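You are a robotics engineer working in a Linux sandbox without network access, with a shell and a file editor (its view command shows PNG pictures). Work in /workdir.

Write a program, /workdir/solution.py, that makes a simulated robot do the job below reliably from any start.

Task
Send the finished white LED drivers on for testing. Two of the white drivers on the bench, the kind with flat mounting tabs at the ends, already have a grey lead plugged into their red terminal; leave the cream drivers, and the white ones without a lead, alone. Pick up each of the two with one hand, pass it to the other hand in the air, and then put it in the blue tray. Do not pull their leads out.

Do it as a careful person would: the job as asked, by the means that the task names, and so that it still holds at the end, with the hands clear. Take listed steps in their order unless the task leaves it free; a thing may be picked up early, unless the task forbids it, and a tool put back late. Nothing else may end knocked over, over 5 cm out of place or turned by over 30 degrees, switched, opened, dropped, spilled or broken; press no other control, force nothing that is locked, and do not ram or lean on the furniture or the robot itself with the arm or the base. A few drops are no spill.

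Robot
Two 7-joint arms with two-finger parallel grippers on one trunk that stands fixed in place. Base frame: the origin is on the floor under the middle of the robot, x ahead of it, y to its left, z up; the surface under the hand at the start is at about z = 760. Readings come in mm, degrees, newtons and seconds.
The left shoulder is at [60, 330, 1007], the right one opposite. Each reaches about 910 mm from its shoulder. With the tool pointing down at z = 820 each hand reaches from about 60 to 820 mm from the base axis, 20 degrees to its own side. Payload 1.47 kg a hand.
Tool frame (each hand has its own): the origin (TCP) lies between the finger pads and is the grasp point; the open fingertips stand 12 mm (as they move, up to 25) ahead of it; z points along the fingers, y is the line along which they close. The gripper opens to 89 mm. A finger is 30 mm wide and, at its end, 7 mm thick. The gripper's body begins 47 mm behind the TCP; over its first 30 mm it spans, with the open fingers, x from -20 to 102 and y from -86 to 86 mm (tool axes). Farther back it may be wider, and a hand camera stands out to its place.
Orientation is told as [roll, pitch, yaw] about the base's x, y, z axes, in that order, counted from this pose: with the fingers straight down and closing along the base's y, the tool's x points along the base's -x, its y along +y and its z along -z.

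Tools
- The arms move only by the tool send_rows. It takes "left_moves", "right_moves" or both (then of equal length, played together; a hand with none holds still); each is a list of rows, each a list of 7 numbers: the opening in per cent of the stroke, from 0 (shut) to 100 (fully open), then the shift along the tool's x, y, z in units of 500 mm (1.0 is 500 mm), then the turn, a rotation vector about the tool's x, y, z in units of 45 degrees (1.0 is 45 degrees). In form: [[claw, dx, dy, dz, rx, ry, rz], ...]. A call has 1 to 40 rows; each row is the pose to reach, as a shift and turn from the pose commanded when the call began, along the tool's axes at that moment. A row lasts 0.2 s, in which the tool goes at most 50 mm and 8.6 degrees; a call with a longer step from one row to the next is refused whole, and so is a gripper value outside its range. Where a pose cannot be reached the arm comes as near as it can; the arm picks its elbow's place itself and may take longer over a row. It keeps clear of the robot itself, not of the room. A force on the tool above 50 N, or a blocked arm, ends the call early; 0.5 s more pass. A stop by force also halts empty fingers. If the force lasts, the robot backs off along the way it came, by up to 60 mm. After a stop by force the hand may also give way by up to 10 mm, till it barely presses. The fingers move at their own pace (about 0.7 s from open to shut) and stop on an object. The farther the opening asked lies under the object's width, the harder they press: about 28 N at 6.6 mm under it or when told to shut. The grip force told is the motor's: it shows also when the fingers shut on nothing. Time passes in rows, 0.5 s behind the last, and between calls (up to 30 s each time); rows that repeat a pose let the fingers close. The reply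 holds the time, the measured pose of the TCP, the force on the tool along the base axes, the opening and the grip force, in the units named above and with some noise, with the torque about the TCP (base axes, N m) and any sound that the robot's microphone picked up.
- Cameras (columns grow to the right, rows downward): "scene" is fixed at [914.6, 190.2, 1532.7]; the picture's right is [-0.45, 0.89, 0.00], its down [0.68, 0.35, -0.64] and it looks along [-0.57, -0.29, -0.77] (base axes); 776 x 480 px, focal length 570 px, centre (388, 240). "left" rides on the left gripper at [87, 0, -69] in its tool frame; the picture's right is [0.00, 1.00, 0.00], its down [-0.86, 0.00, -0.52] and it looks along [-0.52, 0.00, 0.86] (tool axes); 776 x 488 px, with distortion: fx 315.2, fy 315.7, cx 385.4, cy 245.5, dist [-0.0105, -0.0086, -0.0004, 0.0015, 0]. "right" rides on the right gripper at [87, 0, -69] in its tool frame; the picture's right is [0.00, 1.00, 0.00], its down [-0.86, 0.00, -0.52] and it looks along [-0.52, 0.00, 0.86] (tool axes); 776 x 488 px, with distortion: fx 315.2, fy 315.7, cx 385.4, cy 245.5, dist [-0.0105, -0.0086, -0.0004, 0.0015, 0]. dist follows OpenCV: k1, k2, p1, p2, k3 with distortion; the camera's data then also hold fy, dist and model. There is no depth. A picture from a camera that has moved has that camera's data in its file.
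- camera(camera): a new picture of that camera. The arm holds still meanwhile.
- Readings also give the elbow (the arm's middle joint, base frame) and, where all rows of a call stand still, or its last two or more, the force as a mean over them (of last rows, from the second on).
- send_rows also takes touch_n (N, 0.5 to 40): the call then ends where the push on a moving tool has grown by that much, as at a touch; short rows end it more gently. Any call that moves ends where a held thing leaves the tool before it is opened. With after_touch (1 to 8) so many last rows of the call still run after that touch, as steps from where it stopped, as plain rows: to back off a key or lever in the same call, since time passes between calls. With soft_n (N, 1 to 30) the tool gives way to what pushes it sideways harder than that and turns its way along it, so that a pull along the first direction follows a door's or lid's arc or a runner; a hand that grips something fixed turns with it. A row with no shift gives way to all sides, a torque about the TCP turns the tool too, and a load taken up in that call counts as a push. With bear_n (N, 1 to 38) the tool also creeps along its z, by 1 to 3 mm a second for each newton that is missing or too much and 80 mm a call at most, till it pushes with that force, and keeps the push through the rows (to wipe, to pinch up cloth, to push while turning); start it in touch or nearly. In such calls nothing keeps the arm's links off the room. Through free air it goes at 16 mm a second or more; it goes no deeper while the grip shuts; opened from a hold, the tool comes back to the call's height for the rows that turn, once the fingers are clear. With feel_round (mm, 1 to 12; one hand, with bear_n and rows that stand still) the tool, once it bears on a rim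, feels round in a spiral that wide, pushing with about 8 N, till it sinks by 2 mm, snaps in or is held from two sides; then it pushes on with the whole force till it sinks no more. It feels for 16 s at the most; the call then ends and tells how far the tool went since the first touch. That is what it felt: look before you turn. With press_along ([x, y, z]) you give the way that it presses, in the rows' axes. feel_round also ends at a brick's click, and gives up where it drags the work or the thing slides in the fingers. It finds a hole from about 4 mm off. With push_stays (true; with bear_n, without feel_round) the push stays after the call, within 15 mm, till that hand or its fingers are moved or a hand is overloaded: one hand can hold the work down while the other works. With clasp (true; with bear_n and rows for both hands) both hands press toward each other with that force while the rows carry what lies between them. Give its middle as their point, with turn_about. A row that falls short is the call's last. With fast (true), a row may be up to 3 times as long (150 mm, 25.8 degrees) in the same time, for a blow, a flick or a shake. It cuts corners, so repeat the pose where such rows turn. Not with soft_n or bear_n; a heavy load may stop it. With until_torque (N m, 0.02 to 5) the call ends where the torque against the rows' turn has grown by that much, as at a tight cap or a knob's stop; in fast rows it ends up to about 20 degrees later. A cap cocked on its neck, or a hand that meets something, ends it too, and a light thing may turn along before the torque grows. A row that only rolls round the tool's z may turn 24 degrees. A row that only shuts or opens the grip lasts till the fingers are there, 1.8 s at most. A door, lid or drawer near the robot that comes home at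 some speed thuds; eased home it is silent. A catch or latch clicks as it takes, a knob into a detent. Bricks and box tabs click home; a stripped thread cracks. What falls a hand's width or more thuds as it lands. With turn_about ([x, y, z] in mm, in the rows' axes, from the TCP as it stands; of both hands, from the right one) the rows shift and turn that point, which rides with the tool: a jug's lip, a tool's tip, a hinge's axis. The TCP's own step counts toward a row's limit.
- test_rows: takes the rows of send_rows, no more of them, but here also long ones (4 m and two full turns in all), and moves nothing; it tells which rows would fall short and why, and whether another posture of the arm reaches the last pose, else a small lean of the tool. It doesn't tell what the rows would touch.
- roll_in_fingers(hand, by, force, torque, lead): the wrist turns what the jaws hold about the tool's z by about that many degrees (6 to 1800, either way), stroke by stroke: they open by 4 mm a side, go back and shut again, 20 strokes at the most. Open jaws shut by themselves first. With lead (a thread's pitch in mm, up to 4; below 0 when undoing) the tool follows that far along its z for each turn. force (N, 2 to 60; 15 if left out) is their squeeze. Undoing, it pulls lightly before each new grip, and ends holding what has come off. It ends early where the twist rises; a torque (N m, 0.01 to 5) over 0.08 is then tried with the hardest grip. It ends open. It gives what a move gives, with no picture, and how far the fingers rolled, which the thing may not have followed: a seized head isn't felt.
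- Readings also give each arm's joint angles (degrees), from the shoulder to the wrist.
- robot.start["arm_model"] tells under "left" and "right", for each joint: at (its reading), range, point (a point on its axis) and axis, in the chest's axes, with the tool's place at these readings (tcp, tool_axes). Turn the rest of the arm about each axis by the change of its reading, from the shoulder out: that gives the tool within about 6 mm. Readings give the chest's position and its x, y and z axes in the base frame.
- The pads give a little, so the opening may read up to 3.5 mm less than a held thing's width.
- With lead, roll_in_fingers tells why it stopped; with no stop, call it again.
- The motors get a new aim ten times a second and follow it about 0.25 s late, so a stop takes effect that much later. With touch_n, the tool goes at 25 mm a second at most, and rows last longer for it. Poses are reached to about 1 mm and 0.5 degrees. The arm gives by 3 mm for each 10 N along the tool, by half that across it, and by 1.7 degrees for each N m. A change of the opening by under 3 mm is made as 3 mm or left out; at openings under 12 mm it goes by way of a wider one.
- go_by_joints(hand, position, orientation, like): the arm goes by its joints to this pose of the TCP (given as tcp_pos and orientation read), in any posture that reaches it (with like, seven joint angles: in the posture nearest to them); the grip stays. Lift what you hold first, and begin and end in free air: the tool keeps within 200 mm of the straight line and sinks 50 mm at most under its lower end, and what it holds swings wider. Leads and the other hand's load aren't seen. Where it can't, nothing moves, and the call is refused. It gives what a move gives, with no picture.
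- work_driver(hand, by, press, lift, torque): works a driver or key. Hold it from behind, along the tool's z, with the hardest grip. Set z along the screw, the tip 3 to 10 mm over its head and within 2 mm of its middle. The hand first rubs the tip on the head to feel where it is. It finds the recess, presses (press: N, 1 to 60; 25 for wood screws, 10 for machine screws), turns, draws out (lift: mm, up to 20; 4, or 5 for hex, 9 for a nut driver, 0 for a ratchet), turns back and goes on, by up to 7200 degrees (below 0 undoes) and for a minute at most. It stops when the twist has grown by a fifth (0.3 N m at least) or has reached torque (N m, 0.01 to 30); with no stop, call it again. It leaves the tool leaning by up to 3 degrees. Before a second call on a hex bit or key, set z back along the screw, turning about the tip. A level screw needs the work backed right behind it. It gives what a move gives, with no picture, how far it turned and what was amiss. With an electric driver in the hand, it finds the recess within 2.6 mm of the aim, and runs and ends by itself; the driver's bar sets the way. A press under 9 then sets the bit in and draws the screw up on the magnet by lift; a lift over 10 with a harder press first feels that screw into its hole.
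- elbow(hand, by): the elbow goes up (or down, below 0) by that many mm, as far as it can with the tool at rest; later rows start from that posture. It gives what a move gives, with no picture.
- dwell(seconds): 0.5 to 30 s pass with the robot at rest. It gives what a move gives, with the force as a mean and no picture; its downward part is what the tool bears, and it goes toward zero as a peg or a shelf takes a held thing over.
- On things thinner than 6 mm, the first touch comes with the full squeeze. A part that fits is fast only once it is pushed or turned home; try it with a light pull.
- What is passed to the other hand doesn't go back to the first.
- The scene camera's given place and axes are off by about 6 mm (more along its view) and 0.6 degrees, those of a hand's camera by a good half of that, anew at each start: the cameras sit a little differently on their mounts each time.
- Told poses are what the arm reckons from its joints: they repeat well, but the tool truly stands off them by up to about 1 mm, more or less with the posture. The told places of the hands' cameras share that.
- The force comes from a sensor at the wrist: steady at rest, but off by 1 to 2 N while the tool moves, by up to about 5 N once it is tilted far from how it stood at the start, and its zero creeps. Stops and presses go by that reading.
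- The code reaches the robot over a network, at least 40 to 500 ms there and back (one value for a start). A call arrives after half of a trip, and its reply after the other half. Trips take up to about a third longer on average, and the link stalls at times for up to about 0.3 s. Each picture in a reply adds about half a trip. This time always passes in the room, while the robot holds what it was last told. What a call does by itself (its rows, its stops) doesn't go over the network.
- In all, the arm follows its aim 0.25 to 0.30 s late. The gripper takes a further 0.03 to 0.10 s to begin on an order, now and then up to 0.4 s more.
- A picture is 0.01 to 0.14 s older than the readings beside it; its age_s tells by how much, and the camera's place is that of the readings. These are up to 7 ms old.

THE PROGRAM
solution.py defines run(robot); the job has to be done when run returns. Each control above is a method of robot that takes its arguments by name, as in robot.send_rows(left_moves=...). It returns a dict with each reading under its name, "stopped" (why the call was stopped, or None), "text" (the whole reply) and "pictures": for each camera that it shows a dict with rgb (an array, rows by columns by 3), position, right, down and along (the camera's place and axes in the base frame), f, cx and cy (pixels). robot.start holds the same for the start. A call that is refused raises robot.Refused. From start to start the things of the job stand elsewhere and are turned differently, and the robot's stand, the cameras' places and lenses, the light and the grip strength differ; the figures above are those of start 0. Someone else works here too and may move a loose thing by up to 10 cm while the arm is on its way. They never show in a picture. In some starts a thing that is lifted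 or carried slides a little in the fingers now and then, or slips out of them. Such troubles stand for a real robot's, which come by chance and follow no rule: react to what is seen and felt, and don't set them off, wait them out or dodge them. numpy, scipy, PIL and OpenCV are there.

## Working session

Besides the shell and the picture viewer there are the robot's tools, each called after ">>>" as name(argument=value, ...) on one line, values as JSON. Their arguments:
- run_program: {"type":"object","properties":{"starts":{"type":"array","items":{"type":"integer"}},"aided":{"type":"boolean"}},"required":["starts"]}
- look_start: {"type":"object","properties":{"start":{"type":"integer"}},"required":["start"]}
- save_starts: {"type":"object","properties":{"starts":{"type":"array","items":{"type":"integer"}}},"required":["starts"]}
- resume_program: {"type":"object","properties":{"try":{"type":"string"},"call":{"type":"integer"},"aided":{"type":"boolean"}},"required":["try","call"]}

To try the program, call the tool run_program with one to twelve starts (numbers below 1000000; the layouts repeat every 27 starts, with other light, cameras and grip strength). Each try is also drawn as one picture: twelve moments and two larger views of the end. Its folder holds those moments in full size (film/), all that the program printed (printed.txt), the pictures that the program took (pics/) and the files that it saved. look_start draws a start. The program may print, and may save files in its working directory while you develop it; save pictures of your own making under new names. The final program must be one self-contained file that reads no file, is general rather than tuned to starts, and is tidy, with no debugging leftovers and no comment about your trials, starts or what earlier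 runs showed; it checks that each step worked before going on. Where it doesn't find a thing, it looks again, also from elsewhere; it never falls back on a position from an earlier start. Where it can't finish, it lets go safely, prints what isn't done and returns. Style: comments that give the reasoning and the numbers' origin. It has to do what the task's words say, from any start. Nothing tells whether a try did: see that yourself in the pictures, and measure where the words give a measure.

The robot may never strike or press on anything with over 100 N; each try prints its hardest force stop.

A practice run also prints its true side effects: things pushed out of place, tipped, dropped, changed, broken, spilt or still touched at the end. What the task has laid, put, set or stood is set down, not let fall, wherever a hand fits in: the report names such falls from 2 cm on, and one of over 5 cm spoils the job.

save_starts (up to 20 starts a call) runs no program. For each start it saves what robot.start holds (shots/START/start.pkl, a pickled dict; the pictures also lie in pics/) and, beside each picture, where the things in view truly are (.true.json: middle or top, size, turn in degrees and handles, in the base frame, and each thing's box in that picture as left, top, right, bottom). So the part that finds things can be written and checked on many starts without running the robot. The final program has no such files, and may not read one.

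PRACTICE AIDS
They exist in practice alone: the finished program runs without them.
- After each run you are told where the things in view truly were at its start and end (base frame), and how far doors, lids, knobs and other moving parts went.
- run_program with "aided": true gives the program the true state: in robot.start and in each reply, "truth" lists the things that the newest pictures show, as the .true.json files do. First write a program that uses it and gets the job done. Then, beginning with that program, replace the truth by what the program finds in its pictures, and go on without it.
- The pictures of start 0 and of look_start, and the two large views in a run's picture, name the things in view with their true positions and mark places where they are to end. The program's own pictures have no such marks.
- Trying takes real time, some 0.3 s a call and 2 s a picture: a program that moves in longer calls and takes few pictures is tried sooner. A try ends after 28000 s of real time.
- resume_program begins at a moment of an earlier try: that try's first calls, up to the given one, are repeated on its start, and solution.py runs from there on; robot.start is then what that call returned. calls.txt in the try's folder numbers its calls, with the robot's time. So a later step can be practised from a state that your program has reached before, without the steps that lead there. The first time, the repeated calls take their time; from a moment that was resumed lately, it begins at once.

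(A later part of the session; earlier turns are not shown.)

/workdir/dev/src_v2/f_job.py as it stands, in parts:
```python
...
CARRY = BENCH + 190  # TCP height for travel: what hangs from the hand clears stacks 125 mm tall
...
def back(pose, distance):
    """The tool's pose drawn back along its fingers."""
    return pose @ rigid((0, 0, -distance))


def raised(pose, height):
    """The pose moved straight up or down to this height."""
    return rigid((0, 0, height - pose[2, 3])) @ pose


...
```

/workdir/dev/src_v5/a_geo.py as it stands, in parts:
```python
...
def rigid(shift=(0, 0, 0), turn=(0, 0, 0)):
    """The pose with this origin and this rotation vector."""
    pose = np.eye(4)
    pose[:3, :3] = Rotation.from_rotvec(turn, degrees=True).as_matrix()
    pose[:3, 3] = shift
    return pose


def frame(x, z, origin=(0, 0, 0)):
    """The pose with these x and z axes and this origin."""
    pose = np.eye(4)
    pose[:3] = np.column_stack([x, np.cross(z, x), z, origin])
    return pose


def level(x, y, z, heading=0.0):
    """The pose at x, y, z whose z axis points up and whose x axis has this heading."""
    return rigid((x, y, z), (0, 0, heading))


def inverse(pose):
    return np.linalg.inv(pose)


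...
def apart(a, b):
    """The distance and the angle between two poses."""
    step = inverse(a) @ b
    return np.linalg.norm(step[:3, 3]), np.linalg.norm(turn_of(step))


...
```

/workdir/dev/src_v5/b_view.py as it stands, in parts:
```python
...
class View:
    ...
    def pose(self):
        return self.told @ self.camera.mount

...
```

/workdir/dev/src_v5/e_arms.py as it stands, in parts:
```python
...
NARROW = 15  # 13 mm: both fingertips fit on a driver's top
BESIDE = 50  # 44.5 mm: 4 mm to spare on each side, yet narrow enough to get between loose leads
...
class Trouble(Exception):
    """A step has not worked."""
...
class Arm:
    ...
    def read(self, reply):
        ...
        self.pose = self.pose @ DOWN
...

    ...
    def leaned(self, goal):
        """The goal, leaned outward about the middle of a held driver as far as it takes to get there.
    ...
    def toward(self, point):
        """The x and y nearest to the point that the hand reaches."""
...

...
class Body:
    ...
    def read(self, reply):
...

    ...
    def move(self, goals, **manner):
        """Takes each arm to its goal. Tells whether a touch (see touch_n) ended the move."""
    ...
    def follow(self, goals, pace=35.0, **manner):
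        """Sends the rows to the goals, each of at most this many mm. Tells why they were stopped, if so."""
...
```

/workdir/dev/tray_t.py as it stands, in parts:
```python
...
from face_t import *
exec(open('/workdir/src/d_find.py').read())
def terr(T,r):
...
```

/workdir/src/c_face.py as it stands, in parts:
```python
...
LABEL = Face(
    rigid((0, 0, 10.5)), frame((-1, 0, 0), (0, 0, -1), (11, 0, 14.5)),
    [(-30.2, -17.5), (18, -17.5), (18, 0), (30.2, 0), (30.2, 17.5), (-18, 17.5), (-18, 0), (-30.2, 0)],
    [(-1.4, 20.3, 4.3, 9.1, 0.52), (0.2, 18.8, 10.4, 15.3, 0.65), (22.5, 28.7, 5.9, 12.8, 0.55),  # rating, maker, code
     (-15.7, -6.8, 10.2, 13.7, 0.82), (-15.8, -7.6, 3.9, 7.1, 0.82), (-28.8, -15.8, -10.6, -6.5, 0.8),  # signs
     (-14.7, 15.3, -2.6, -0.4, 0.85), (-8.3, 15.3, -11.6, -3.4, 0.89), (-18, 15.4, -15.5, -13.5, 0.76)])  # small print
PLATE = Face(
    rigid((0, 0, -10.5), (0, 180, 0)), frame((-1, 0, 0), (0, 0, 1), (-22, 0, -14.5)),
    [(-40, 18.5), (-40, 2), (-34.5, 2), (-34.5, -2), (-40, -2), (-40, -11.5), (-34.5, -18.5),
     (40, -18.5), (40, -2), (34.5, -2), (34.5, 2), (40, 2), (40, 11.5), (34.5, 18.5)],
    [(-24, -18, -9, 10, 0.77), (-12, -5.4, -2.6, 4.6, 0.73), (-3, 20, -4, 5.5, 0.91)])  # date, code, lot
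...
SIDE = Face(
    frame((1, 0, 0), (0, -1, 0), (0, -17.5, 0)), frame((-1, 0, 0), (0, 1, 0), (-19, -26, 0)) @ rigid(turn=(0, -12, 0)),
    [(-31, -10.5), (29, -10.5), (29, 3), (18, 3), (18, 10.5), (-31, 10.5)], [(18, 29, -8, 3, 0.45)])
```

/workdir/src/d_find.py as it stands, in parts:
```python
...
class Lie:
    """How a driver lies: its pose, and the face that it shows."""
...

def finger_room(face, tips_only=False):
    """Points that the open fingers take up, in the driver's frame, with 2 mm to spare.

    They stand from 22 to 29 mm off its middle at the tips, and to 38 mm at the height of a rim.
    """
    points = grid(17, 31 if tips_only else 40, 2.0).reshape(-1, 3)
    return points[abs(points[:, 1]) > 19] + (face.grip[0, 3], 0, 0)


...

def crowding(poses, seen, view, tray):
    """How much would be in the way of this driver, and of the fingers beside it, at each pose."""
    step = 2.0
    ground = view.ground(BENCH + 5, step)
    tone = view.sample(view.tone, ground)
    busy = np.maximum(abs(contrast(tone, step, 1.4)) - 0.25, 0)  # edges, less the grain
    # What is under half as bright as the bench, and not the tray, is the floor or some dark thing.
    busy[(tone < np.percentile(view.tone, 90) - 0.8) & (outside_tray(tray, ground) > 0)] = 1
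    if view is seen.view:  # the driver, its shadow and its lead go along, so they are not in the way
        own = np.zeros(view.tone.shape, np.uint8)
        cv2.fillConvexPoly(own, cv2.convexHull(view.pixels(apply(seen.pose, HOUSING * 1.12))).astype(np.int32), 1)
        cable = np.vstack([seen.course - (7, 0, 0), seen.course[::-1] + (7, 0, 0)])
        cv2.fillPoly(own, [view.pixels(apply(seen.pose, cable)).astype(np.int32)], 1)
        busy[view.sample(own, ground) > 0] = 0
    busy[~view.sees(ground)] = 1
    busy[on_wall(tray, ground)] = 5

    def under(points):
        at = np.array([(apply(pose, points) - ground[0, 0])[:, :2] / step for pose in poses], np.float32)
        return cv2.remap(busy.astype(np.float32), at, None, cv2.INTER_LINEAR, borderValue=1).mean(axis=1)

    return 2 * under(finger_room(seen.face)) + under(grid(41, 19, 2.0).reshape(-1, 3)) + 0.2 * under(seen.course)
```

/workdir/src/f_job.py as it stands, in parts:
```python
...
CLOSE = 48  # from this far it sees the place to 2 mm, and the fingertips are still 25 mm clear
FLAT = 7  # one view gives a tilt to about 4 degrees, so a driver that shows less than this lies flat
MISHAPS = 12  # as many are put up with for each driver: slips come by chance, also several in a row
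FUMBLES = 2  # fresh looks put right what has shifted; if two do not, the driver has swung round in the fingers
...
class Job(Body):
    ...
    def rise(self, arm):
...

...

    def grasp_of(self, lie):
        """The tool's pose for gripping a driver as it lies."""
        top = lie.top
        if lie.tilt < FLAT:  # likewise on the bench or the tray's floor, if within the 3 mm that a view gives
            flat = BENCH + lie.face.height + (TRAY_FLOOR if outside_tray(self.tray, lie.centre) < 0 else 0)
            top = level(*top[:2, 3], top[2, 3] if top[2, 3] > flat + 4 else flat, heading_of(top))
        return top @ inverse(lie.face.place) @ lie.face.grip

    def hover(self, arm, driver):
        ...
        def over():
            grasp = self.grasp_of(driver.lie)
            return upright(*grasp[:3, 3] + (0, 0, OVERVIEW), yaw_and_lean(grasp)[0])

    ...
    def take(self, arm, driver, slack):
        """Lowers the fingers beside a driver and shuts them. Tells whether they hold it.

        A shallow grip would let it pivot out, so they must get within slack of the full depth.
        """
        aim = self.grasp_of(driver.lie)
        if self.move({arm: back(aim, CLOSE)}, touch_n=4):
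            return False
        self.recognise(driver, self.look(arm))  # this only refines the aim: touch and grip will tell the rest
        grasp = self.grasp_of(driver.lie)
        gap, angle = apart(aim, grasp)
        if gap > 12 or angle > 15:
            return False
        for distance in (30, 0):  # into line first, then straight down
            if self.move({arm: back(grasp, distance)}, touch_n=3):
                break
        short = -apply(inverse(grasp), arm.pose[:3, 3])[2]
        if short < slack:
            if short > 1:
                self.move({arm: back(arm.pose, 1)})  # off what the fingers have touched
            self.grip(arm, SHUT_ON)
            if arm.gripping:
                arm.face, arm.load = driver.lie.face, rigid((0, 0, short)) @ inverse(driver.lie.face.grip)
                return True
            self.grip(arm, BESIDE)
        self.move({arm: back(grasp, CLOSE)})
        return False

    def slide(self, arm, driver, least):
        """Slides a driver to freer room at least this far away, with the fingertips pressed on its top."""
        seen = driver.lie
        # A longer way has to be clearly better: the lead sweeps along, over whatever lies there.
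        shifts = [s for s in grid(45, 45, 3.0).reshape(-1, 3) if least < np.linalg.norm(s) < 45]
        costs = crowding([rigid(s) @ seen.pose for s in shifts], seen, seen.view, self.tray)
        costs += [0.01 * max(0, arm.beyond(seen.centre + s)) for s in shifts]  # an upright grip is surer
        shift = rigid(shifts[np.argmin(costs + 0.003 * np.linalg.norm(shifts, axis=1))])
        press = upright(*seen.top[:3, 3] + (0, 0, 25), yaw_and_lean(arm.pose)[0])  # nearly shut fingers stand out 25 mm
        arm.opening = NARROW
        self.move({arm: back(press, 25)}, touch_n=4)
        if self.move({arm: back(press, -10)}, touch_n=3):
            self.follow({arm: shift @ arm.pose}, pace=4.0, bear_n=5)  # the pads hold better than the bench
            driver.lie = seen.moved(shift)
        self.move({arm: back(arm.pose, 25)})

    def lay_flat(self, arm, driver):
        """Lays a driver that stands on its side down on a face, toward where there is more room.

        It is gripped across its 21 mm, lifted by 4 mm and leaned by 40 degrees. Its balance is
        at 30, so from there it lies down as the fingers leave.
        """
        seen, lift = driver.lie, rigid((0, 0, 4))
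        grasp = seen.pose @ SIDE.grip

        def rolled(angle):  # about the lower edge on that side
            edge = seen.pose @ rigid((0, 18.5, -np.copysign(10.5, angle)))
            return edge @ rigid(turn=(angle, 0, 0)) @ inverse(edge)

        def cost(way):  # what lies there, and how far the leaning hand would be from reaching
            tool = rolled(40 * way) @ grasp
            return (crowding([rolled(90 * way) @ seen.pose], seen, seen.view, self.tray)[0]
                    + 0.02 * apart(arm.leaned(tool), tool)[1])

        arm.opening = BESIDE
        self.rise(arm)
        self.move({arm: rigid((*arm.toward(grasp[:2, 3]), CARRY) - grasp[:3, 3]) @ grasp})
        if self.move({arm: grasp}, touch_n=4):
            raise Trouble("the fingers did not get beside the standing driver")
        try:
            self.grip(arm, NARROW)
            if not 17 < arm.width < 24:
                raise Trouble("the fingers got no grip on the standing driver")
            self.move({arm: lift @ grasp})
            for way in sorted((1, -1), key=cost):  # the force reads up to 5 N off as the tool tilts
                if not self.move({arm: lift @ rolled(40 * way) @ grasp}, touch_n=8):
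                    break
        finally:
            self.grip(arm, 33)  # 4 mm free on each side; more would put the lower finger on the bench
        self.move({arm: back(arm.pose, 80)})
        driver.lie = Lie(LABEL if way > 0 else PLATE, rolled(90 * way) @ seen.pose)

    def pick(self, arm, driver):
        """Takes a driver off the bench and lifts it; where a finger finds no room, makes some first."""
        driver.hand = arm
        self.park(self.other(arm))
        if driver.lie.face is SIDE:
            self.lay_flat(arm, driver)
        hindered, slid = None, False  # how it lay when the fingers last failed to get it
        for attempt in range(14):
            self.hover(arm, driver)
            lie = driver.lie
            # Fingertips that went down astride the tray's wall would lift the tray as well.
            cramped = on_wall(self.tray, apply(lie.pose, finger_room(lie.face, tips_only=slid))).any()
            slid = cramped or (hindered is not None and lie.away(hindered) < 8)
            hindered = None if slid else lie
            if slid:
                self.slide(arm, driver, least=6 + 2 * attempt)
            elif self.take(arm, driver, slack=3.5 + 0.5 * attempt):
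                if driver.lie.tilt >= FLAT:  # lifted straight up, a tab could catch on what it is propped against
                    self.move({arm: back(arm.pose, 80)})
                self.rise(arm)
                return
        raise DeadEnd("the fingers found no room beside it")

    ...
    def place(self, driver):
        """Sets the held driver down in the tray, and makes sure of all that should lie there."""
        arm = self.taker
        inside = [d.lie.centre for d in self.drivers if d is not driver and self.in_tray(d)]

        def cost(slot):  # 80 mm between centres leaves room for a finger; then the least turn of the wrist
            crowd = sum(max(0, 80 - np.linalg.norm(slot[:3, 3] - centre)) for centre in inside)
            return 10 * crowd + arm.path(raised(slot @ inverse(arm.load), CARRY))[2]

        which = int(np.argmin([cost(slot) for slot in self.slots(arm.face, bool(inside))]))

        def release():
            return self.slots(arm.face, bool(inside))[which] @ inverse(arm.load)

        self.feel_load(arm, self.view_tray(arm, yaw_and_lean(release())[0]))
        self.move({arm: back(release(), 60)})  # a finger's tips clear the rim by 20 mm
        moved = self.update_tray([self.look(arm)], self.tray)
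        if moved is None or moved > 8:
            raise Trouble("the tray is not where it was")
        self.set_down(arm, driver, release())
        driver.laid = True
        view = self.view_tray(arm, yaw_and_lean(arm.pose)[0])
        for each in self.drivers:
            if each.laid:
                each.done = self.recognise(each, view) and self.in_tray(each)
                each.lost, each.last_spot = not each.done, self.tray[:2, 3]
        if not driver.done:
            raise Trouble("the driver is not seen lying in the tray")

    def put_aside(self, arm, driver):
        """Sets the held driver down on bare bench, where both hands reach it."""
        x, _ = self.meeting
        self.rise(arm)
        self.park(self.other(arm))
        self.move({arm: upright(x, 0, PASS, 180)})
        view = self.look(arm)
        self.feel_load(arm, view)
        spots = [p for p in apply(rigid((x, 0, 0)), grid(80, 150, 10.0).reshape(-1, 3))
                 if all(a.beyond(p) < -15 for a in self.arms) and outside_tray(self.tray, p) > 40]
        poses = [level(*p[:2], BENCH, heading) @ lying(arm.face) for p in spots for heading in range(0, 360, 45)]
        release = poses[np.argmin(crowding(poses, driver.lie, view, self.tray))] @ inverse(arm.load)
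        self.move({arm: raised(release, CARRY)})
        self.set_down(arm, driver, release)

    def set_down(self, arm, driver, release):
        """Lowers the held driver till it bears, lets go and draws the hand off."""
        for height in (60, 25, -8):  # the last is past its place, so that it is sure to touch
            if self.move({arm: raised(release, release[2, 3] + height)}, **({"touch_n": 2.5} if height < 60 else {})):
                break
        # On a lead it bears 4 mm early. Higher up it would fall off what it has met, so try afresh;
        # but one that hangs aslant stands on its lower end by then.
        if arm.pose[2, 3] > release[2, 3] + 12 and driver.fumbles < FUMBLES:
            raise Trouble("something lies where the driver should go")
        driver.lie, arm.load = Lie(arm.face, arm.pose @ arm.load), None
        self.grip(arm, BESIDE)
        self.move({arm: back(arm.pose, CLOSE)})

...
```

```bash
cd /workdir && sed -n '/SABOTAGE width/,$p' runs/038_start121/log.txt | grep -v -E "survey|park" | grep -v -E "^\s+seen .* m 0\.[56]" | cut -c1-150 | sed 's/ose now lies.*/TOUCH/' | head -75
```

```text
SABOTAGE width 20.8
#23 t=431.8 send pick r[588.8,27.3,807.3][-0,-12,-134] w20.8 F[0,-0,0] J[33,55,3,58,-4,78,-9] 
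#24 t=433.9 send pick r[567.2,48.4,804.3][41,-9,-142] w20.8 F[0,-2,1] J[57,57,-12,64,-28,77,18] 
SABOTAGE lean 1 extra 0 touch False crowd 0.69
#25 t=435.9 send pick r[589.8,26.4,807.4][-0,-12,-134] w20.8 F[0,-1,0] J[33,55,3,58,-4,78,-9] 
#26 t=438.0 send pick r[608.8,4,808.8][-37,2,-127] w20.8 F[-1,-0,7] J[12,65,18,47,15,86,-34] 
#27 t=439.0 send pick r[609.6,5.3,807.9][-36,2,-127] w20.8 F[-1,-0,11] J[12,66,18,46,14,87,-34] 
SABOTAGE lean -1 extra 12 touch the right arm did not get where it should (out of reach) crowd 0.59
#28 t=441.1 send pick r[590.1,27.2,804.1][0,-11,-134] w20.8 F[0,-0,6] J[33,54,3,61,-5,75,-9] 
#29 t=443.0 send pick r[588.5,26.7,945.9][1,-10,-134] w20.8 F[-0,-1,0] J[33,48,3,48,-5,92,-9] 
#30 t=446.9 send pick r[486.2,-111.3,949][3,-6,-18] w12.9 F[0,-1,1] J[12,-1,15,123,-2,51,-132] ng left the tool; the commanded pose is now the measure
#31 t=448.9 send pick r[451.9,-156.3,829.2][0,-12,20] w12.9 F[0,-1,1] J[11,0,12,147,-1,20,-174] 
#32 t=450.9 send pick r[452.4,-156.7,800.9][-0,-12,20] w12.9 F[0,-1,1] J[11,4,11,147,-7,15,-170] 
#33 t=452.5 send pick>grip r[452.3,-156.7,800.8][-0,-12,20] w44.9 F[0,-1,1] J[11,4,11,147,-7,15,-170] 
#34 t=453.7 send pick r[443.9,-159.6,839.4][-0,-12,20] w44.9 F[0,-1,1] J[11,-3,12,148,-1,22,-174] 
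#35 t=455.4 send pick r[445,-159.6,951][-0,-12,20] w44.9 F[0,-1,1] J[20,-16,3,140,0,44,-175] 
PRINT Setback: carried.
     tray ([543.7, -418.0], 30.8)
     seen PLATE [506.6, -69.0, 771.3] hd -74 tilt 2 m 0.9 lead 0.0 err [-0.4, 1.0, 1.3]
     seen PLATE [603.7, -421.0, 770.3] hd 125 tilt 1 m 0.85 lead 0.16 err [2.7, -3.0, -3.7]
     seen PLATE [503.1, -72.4, 776.7] hd -79 tilt 10 m 0.72 lead 0.03 err [-3.9, -2.4, 6.7]
     seen PLATE [506.5, -68.9, 771.0] hd -74 tilt 2 m 0.91 lead 0.0 err [-0.5, 1.1, 1.0]
     seen PLATE [603.7, -421.0, 770.2] hd 125 tilt 1 m 0.85 lead 0.16 err [2.7, -3.0, -3.8]
     seen PLATE [603.7, -421.1, 770.2] hd 125 tilt 1 m 0.85 lead 0.16 err [2.7, -3.1, -3.8]
     tray ([543.0, -417.0], 30.8)
     seen PLATE [507.9, -69.4, 770.7] hd -74 tilt 2 m 0.81 lead 0.08 err [0.9, 0.6, 0.7]
     seen PLATE [508.4, -69.0, 770.6] hd -75 tilt 2 m 0.81 lead 0.1 err [1.4, 1.0, 0.6]
     seen PLATE [505.9, -70.3, 772.7] hd -75 tilt 4 m 0.86 lead 0.06 err [-1.1, -0.3, 2.7]
     seen PLATE [602.7, -420.9, 769.6] hd 125 tilt 0 m 0.9 lead 0.19 err [1.7, -2.9, -4.4]
     seen PLATE [506.7, -69.0, 772.0] hd -74 tilt 4 m 0.87 lead 0.09 err [-0.3, 1.0, 2.0]
SABOTAGE found Sighting after 9 pictures [506.7, -69.0, 772.0]
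#55 t=525.1 send pick>hover r[501.4,-48,949.9][0,0,-75] w44.9 F[0,-1,1] J[5,12,30,106,-7,63,-67] 
#56 t=528.1 send pick>hover r[501.9,-48.4,894.9][0,0,-75] w44.9 F[0,-1,1] J[5,16,29,110,-9,55,-66] 
#57 pic 20_r pick>hover>look_again
     seen PLATE [506.7, -69.0, 770.3] hd -74 tilt 1 m 0.79 lead 0.09 err [-0.3, 1.0, 0.3]
     seen PLATE [506.7, -69.0, 770.2] hd -74 tilt 1 m 0.79 lead 0.08 err [-0.3, 1.0, 0.2]
     seen PLATE [506.7, -69.0, 770.2] hd -74 tilt 1 m 0.79 lead 0.09 err [-0.3, 1.0, 0.2]
     seen PLATE [506.7, -69.0, 770.3] hd -74 tilt 1 m 0.79 lead 0.09 err [-0.3, 1.0, 0.3]
     seen PLATE [506.7, -69.1, 770.2] hd -74 tilt 1 m 0.79 lead 0.08 err [-0.3, 0.9, 0.2]
#58 t=532.7 send pick>take r[500.1,-48,833.2][0,0,-74] w44.9 F[0,-1,1] J[7,22,27,114,-13,46,-64] 
#59 pic 21_r pick>take
     seen PLATE [506.7, -69.1, 770.3] hd -74 tilt 2 m 0.85 lead 0.02 err [-0.3, 0.9, 0.3]
#60 t=534.5 send pick>take r[501.4,-47.8,815][0,0,-74] w44.9 F[0,-1,1] J[7,24,26,114,-15,44,-63] 
#61 t=536.6 send pick>take r[501,-48.3,784.6][0,0,-74] w44.9 F[0,-1,1] J[8,27,24,115,-17,40,-61] 
#62 t=538.5 send pick>take>grip r[500.9,-48.3,784.7][0,0,-74] w37.0 F[-0,-1,1] J[8,27,24,115,-17,40,-61] 
#63 t=540.9 send pick>rise r[499.7,-48.3,950.2][0,0,-74] w37.0 F[0,-1,1] J[4,12,30,106,-6,62,-68] 
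#64 t=544.0 send place>view_tray r[544.4,-417.5,951.6][-0,-0,-59] w37.0 F[0,-1,1] J[-19,5,9,113,-1,61,-130] 
#65 pic 22_r place>view_tray
     tray ([542.1, -416.0], 30.9)
     load None
#66 t=546.1 send place r[499.9,-432.5,849.2][0,-0,-59] w37.0 F[-0,-0,5] J[-21,6,8,130,-1,42,-132] 
#67 pic 23_r place
     tray ([542.8, -416.3], 30.8)
#68 t=547.3 send place>set_down r[501.2,-433.3,849.5][0,0,-60] w37.0 F[-1,0,7] J[-21,6,8,130,-1,43,-132] 
#69 t=548.3 send place>set_down r[500.8,-433.5,849.4][0,0,-60] w37.0 F[0,-1,2] J[-21,6,8,130,-1,43,-132] TOUCH
PRINT Setback: something lies where the driver should go.
#72 t=558.7 send place>view_tray r[541.4,-416.3,950.2][0,0,-60] w36.0 F[0,-1,0] J[-21,4,11,114,-1,60,-130] 
#73 pic 24_r place>view_tray
     tray ([541.9, -416.0], 30.9)
     load None
#74 t=560.8 send place r[501.4,-432.6,852.3][1,-0,-59] w36.0 F[-1,1,9] J[-23,6,10,130,-1,43,-133] 
#75 t=561.9 send place r[500.5,-432.5,851.6][0,-0,-59] w36.3 F[-1,2,15] J[-23,6,10,130,-1,42,-132] 
PRINT Setback: the right arm did not get where it should (out of reach).
#79 t=572.8 send place>view_tray r[541.6,-416.7,948.7][0,0,-60] w36.3 F[0,-1,0] J[-28,5,18,114,-1,61,-129] 
#80 pic 25_r place>view_tray
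     tray ([542.0, -416.3], 30.9)
     load None
#81 t=574.9 send place r[500.4,-433.2,849.8][0,-0,-59] w36.0 F[-0,0,5] J[-29,6,16,130,-2,43,-132] 
#82 pic 26_r place
     tray ([543.0, -416.3], 30.7)
#83 t=576.1 send place>set_down r[501,-433.6,849.5][0,-0,-59] w36.0 F[-2,1,9] J[-29,6,16,130,-2,43,-132] 
#84 t=577.6 send place>set_down r[499.7,-432.8,826.5][-0,0,-59] w28.4 F[-0,-1,0] J[-29,9,16,131,-4,40,-130] ng left the tool; the commanded pose is no
PRINT Setback: the driver slipped out of the right hand.
#85 t=579.0 send draw_back>grip r[499.6,-432.7,826.8][-0,0,-59] w44.6 F[0,-1,1] J[-29,9,16,131,-4,40,-130] 
#86 t=580.5 send draw_back r[500.7,-432.8,906.8][-0,0,-59] w44.6 F[0,-1,1] J[-29,1,16,125,0,53,-133] 
```

```bash
cd /workdir && rm -rf dev/src_v6 && cp -r src dev/src_v6 && python3 - <<'E'
p='src/d_find.py'
s=open(p).read()
def rep(a,b):
    global s
    assert s.count(a)==1,(a,s.count(a)); s=s.replace(a,b)
rep('def finger_room(face, tips_only=False):','def finger_room(grip, tips_only=False):')
rep('+ (face.grip[0, 3], 0, 0)','+ (grip[0, 3], 0, 0)')
rep('def crowding(poses, seen, view, tray):','def crowding(poses, grip, seen, view, tray):')
rep('finger_room(seen.face)','finger_room(grip)')
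open(p,'w').write(s)

p='src/f_job.py'
s=open(p).read()
rep('''    def grasp_of(self, lie):
        """The tool's pose for gripping a driver as it lies."""
        top = lie.top
''','''    def grip_on(self, driver):
        """The grip in the driver's frame. The taker need leave no room, so it holds it where it balances."""
        grip = driver.lie.face.grip
        return rigid((BALANCE - grip[0, 3], 0, 0)) @ grip if driver.hand is self.taker else grip

    def grasp_of(self, driver):
        """The tool's pose for gripping a driver as it lies."""
        lie, top = driver.lie, driver.lie.top
''')
rep('return top @ inverse(lie.face.place) @ lie.face.grip','return top @ inverse(lie.face.place) @ self.grip_on(driver)')
s=s.replace('self.grasp_of(driver.lie)','self.grasp_of(driver)')
rep('rigid((0, 0, short)) @ inverse(driver.lie.face.grip)','rigid((0, 0, short)) @ inverse(self.grip_on(driver))')
rep('crowding([rigid(s) @ seen.pose for s in shifts], seen, seen.view, self.tray)','crowding([rigid(s) @ seen.pose for s in shifts], self.grip_on(driver), seen, seen.view, self.tray)')
rep('finger_room(lie.face, tips_only=slid)','finger_room(self.grip_on(driver), tips_only=slid)')
rep('''        release = poses[np.argmin(crowding(poses, driver.lie, view, self.tray))] @ inverse(arm.load)''',
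    '''        release = poses[np.argmin(crowding(poses, arm.face.grip, driver.lie, view, self.tray))] @ inverse(arm.load)''')
rep('''FLAT = 7 ''','''BALANCE = 3  # the lead shifts a driver's centre of mass about this far toward the red end
FLAT = 7 ''')
old=s[s.index("    def lay_flat"):s.index("    def pick(self")]
new='''    def lay_flat(self, arm, driver):
        """Lays a driver that stands on its side down on a face, toward where there is more room.

        It is gripped across its 21 mm and leaned by 40 degrees. It would tip at 30, so from there
        it lies down as the fingers leave.
        """
        seen, grasp = driver.lie, driver.lie.pose @ SIDE.grip

        def rolled(angle):  # about the lower edge on that side
            edge = seen.pose @ rigid((0, 18.5, -np.copysign(10.5, angle)))
            return edge @ rigid(turn=(angle, 0, 0)) @ inverse(edge)

        tools = {way: rolled(40 * way) @ grasp for way in (1, -1)}
        strain = {way: apart(arm.leaned(tool), tool)[1] for way, tool in tools.items()}  # lean needed to reach
        costs = {way: 0.03 * strain[way]
                 + crowding([rolled(90 * way) @ seen.pose], SIDE.grip, seen, seen.view, self.tray)[0] for way in tools}
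        arm.opening = BESIDE
        self.rise(arm)
        self.move({arm: rigid((*arm.toward(grasp[:2, 3]), CARRY) - grasp[:3, 3]) @ grasp})
        if self.move({arm: grasp}, touch_n=4):
            raise Trouble("the fingers did not get beside the standing driver")
        try:
            self.grip(arm, NARROW)
            if not 17 < arm.width < 24:
                raise Trouble("the fingers got no grip on the standing driver")
            for way in sorted(costs, key=costs.get):
                lift = rigid((0, 0, 4 + strain[way]))  # keeps it off the bench: its far end dips 1 mm a degree
                self.move({arm: lift @ grasp})
                if not self.move({arm: lift @ tools[way]}, touch_n=8):  # the force reads 5 N off as the tool tilts
                    break
        finally:
            self.grip(arm, 33)  # 4 mm free on each side; more would put the lower finger on the bench
        self.move({arm: back(arm.pose, 80)})
        driver.lie = Lie(LABEL if way > 0 else PLATE, rolled(90 * way) @ seen.pose)

'''
s=s.replace(old,new)
rep('''        self.move({arm: back(release(), 60)})  # a finger's tips clear the rim by 20 mm
''','''        self.move({arm: back(release(), HANG)})
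''')
old=s[s.index("        for height in (60, 25, -8):"):s.index("        driver.lie, arm.load = Lie(arm.face")]
new='''        self.move({arm: raised(release, release[2, 3] + HANG)})
        self.move({arm: raised(release, release[2, 3] - 8)}, touch_n=2.5)  # past its place, so it is sure to touch
        if arm.pose[2, 3] > release[2, 3] + 12:  # on a lead it bears 4 to 7 mm early
            if driver.fumbles < FUMBLES:  # it would fall off what it has met, so try afresh
                raise Trouble("something lies where the driver should go")
            # It hangs aslant and stands on its red end. Drawn back under a light push, it swings level.
            self.follow({arm: arm.pose @ rigid((20, 0, 0))}, pace=1.0, bear_n=4)
'''
s=s.replace(old,new)
rep('''BALANCE = 3 ''','''HANG = 75  # a driver that has swung down in the fingers reaches up to 70 mm lower than it should
BALANCE = 3 ''')
open(p,'w').write(s)
E
awk 'length>120{print FILENAME": "FNR": "length}' src/*.py; grep -n "def set_down" -A16 src/f_job.py; tail -n 30 runs/038_start121/calls.txt | tr '\n' ';'
```

```text
414:    def set_down(self, arm, driver, release):
415-        """Lowers the held driver till it bears, lets go and draws the hand off."""
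416-        self.move({arm: raised(release, release[2, 3] + HANG)})
417-        self.move({arm: raised(release, release[2, 3] - 8)}, touch_n=2.5)  # past its place, so it is sure to touch
418-        if arm.pose[2, 3] > release[2, 3] + 12:  # on a lead it bears 4 to 7 mm early
419-            if driver.fumbles < FUMBLES:  # it would fall off what it has met, so try afresh
420-                raise Trouble("something lies where the driver should go")
421-            # It hangs aslant and stands on its red end. Drawn back under a light push, it swings level.
422-            self.follow({arm: arm.pose @ rigid((20, 0, 0))}, pace=1.0, bear_n=4)
423-        driver.lie, arm.load = Lie(arm.face, arm.pose @ arm.load), None
424-        self.grip(arm, BESIDE)
425-        self.move({arm: back(arm.pose, CLOSE)})
426-
427-    # ---- the whole
428-
429-    def step(self, driver):
430-        """Does the next thing that this driver needs."""
226 532.8 s camera;227 534.5 s send_rows;228 536.6 s send_rows;229 538.5 s send_rows;230 540.9 s send_rows;231 544.0 s send_rows;232 544.0 s camera;233 546.1 s send_rows;234 546.2 s camera;235 547.3 s send_rows;236 548.3 s send_rows;237 550.2 s send_rows;238 554.5 s send_rows;239 558.7 s send_rows;240 558.8 s camera;241 560.8 s send_rows;242 561.9 s send_rows;243 563.3 s send_rows;244 564.3 s send_rows;245 568.6 s send_rows;246 572.8 s send_rows;247 572.9 s camera;248 574.9 s send_rows;249 575.0 s camera;250 576.1 s send_rows;251 577.6 s send_rows;252 579.0 s send_rows;253 580.5 s send_rows;254 581.7 s send_rows;255 585.9 s send_rows;
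```

```bash
cd /workdir && ls && ls dev && cat build.sh && wc -l src/*.py && ls runs | tail -20
```

```text
build.sh
dev
pics
runs
shots
solution.py
src
start0
aided.py
base.py
cal_t.py
carry.py
carton.py
col_t.py
ev.py
exp1.py
face_t.py
far.py
final_v1.py
final_v2.py
final_v3.py
find_t.py
geo.py
hand_v.py
inhand.py
kin.py
lead_v.py
lg.sh
lib.py
lifts.py
m121.pkl
m_left_0.jpg
m_left_12.jpg
m_left_18.jpg
m_left_24.jpg
m_left_6.jpg
m_right_0.jpg
m_right_12.jpg
m_right_18.jpg
m_right_24.jpg
m_right_6.jpg
m_scene_0.jpg
m_scene_12.jpg
m_scene_18.jpg
m_scene_24.jpg
m_scene_6.jpg
mont.py
motion0.py
resume.py
resume2.py
rim.pkl
rimtest.py
sab.py
shift.py
show.py
side.py
spy.py
src_v1
src_v2
src_v3
src_v4
src_v5
src_v6
stand.pkl
stand.py
stand_sab.py
standtest.py
survey.py
t.jpg
t1.py
t2.py
tex.npz
tex.py
tex2.py
tray_t.py
tray_v.py
traytest.py
traytest2.py
#!/bin/bash
# ./build.sh [dev files appended...]
cd /workdir; cat src/[a-z]_*.py "$@" > solution.py; python3 -c "import ast;ast.parse(open('/workdir/solution.py').read())" && wc -l solution.py
   89 src/a_geo.py
  130 src/b_view.py
  136 src/c_face.py
  252 src/d_find.py
  205 src/e_arms.py
  503 src/f_job.py
 1315 total
031_start119
032_start118
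033_start104
034_start120
034_start121
034_start122
034_start123
034_start124
034_start125
034_start126
034_start127
034_start128
034_start129
035_start121
036_start121
037_start1
037_start13
037_start4
037_start7
038_start121
```

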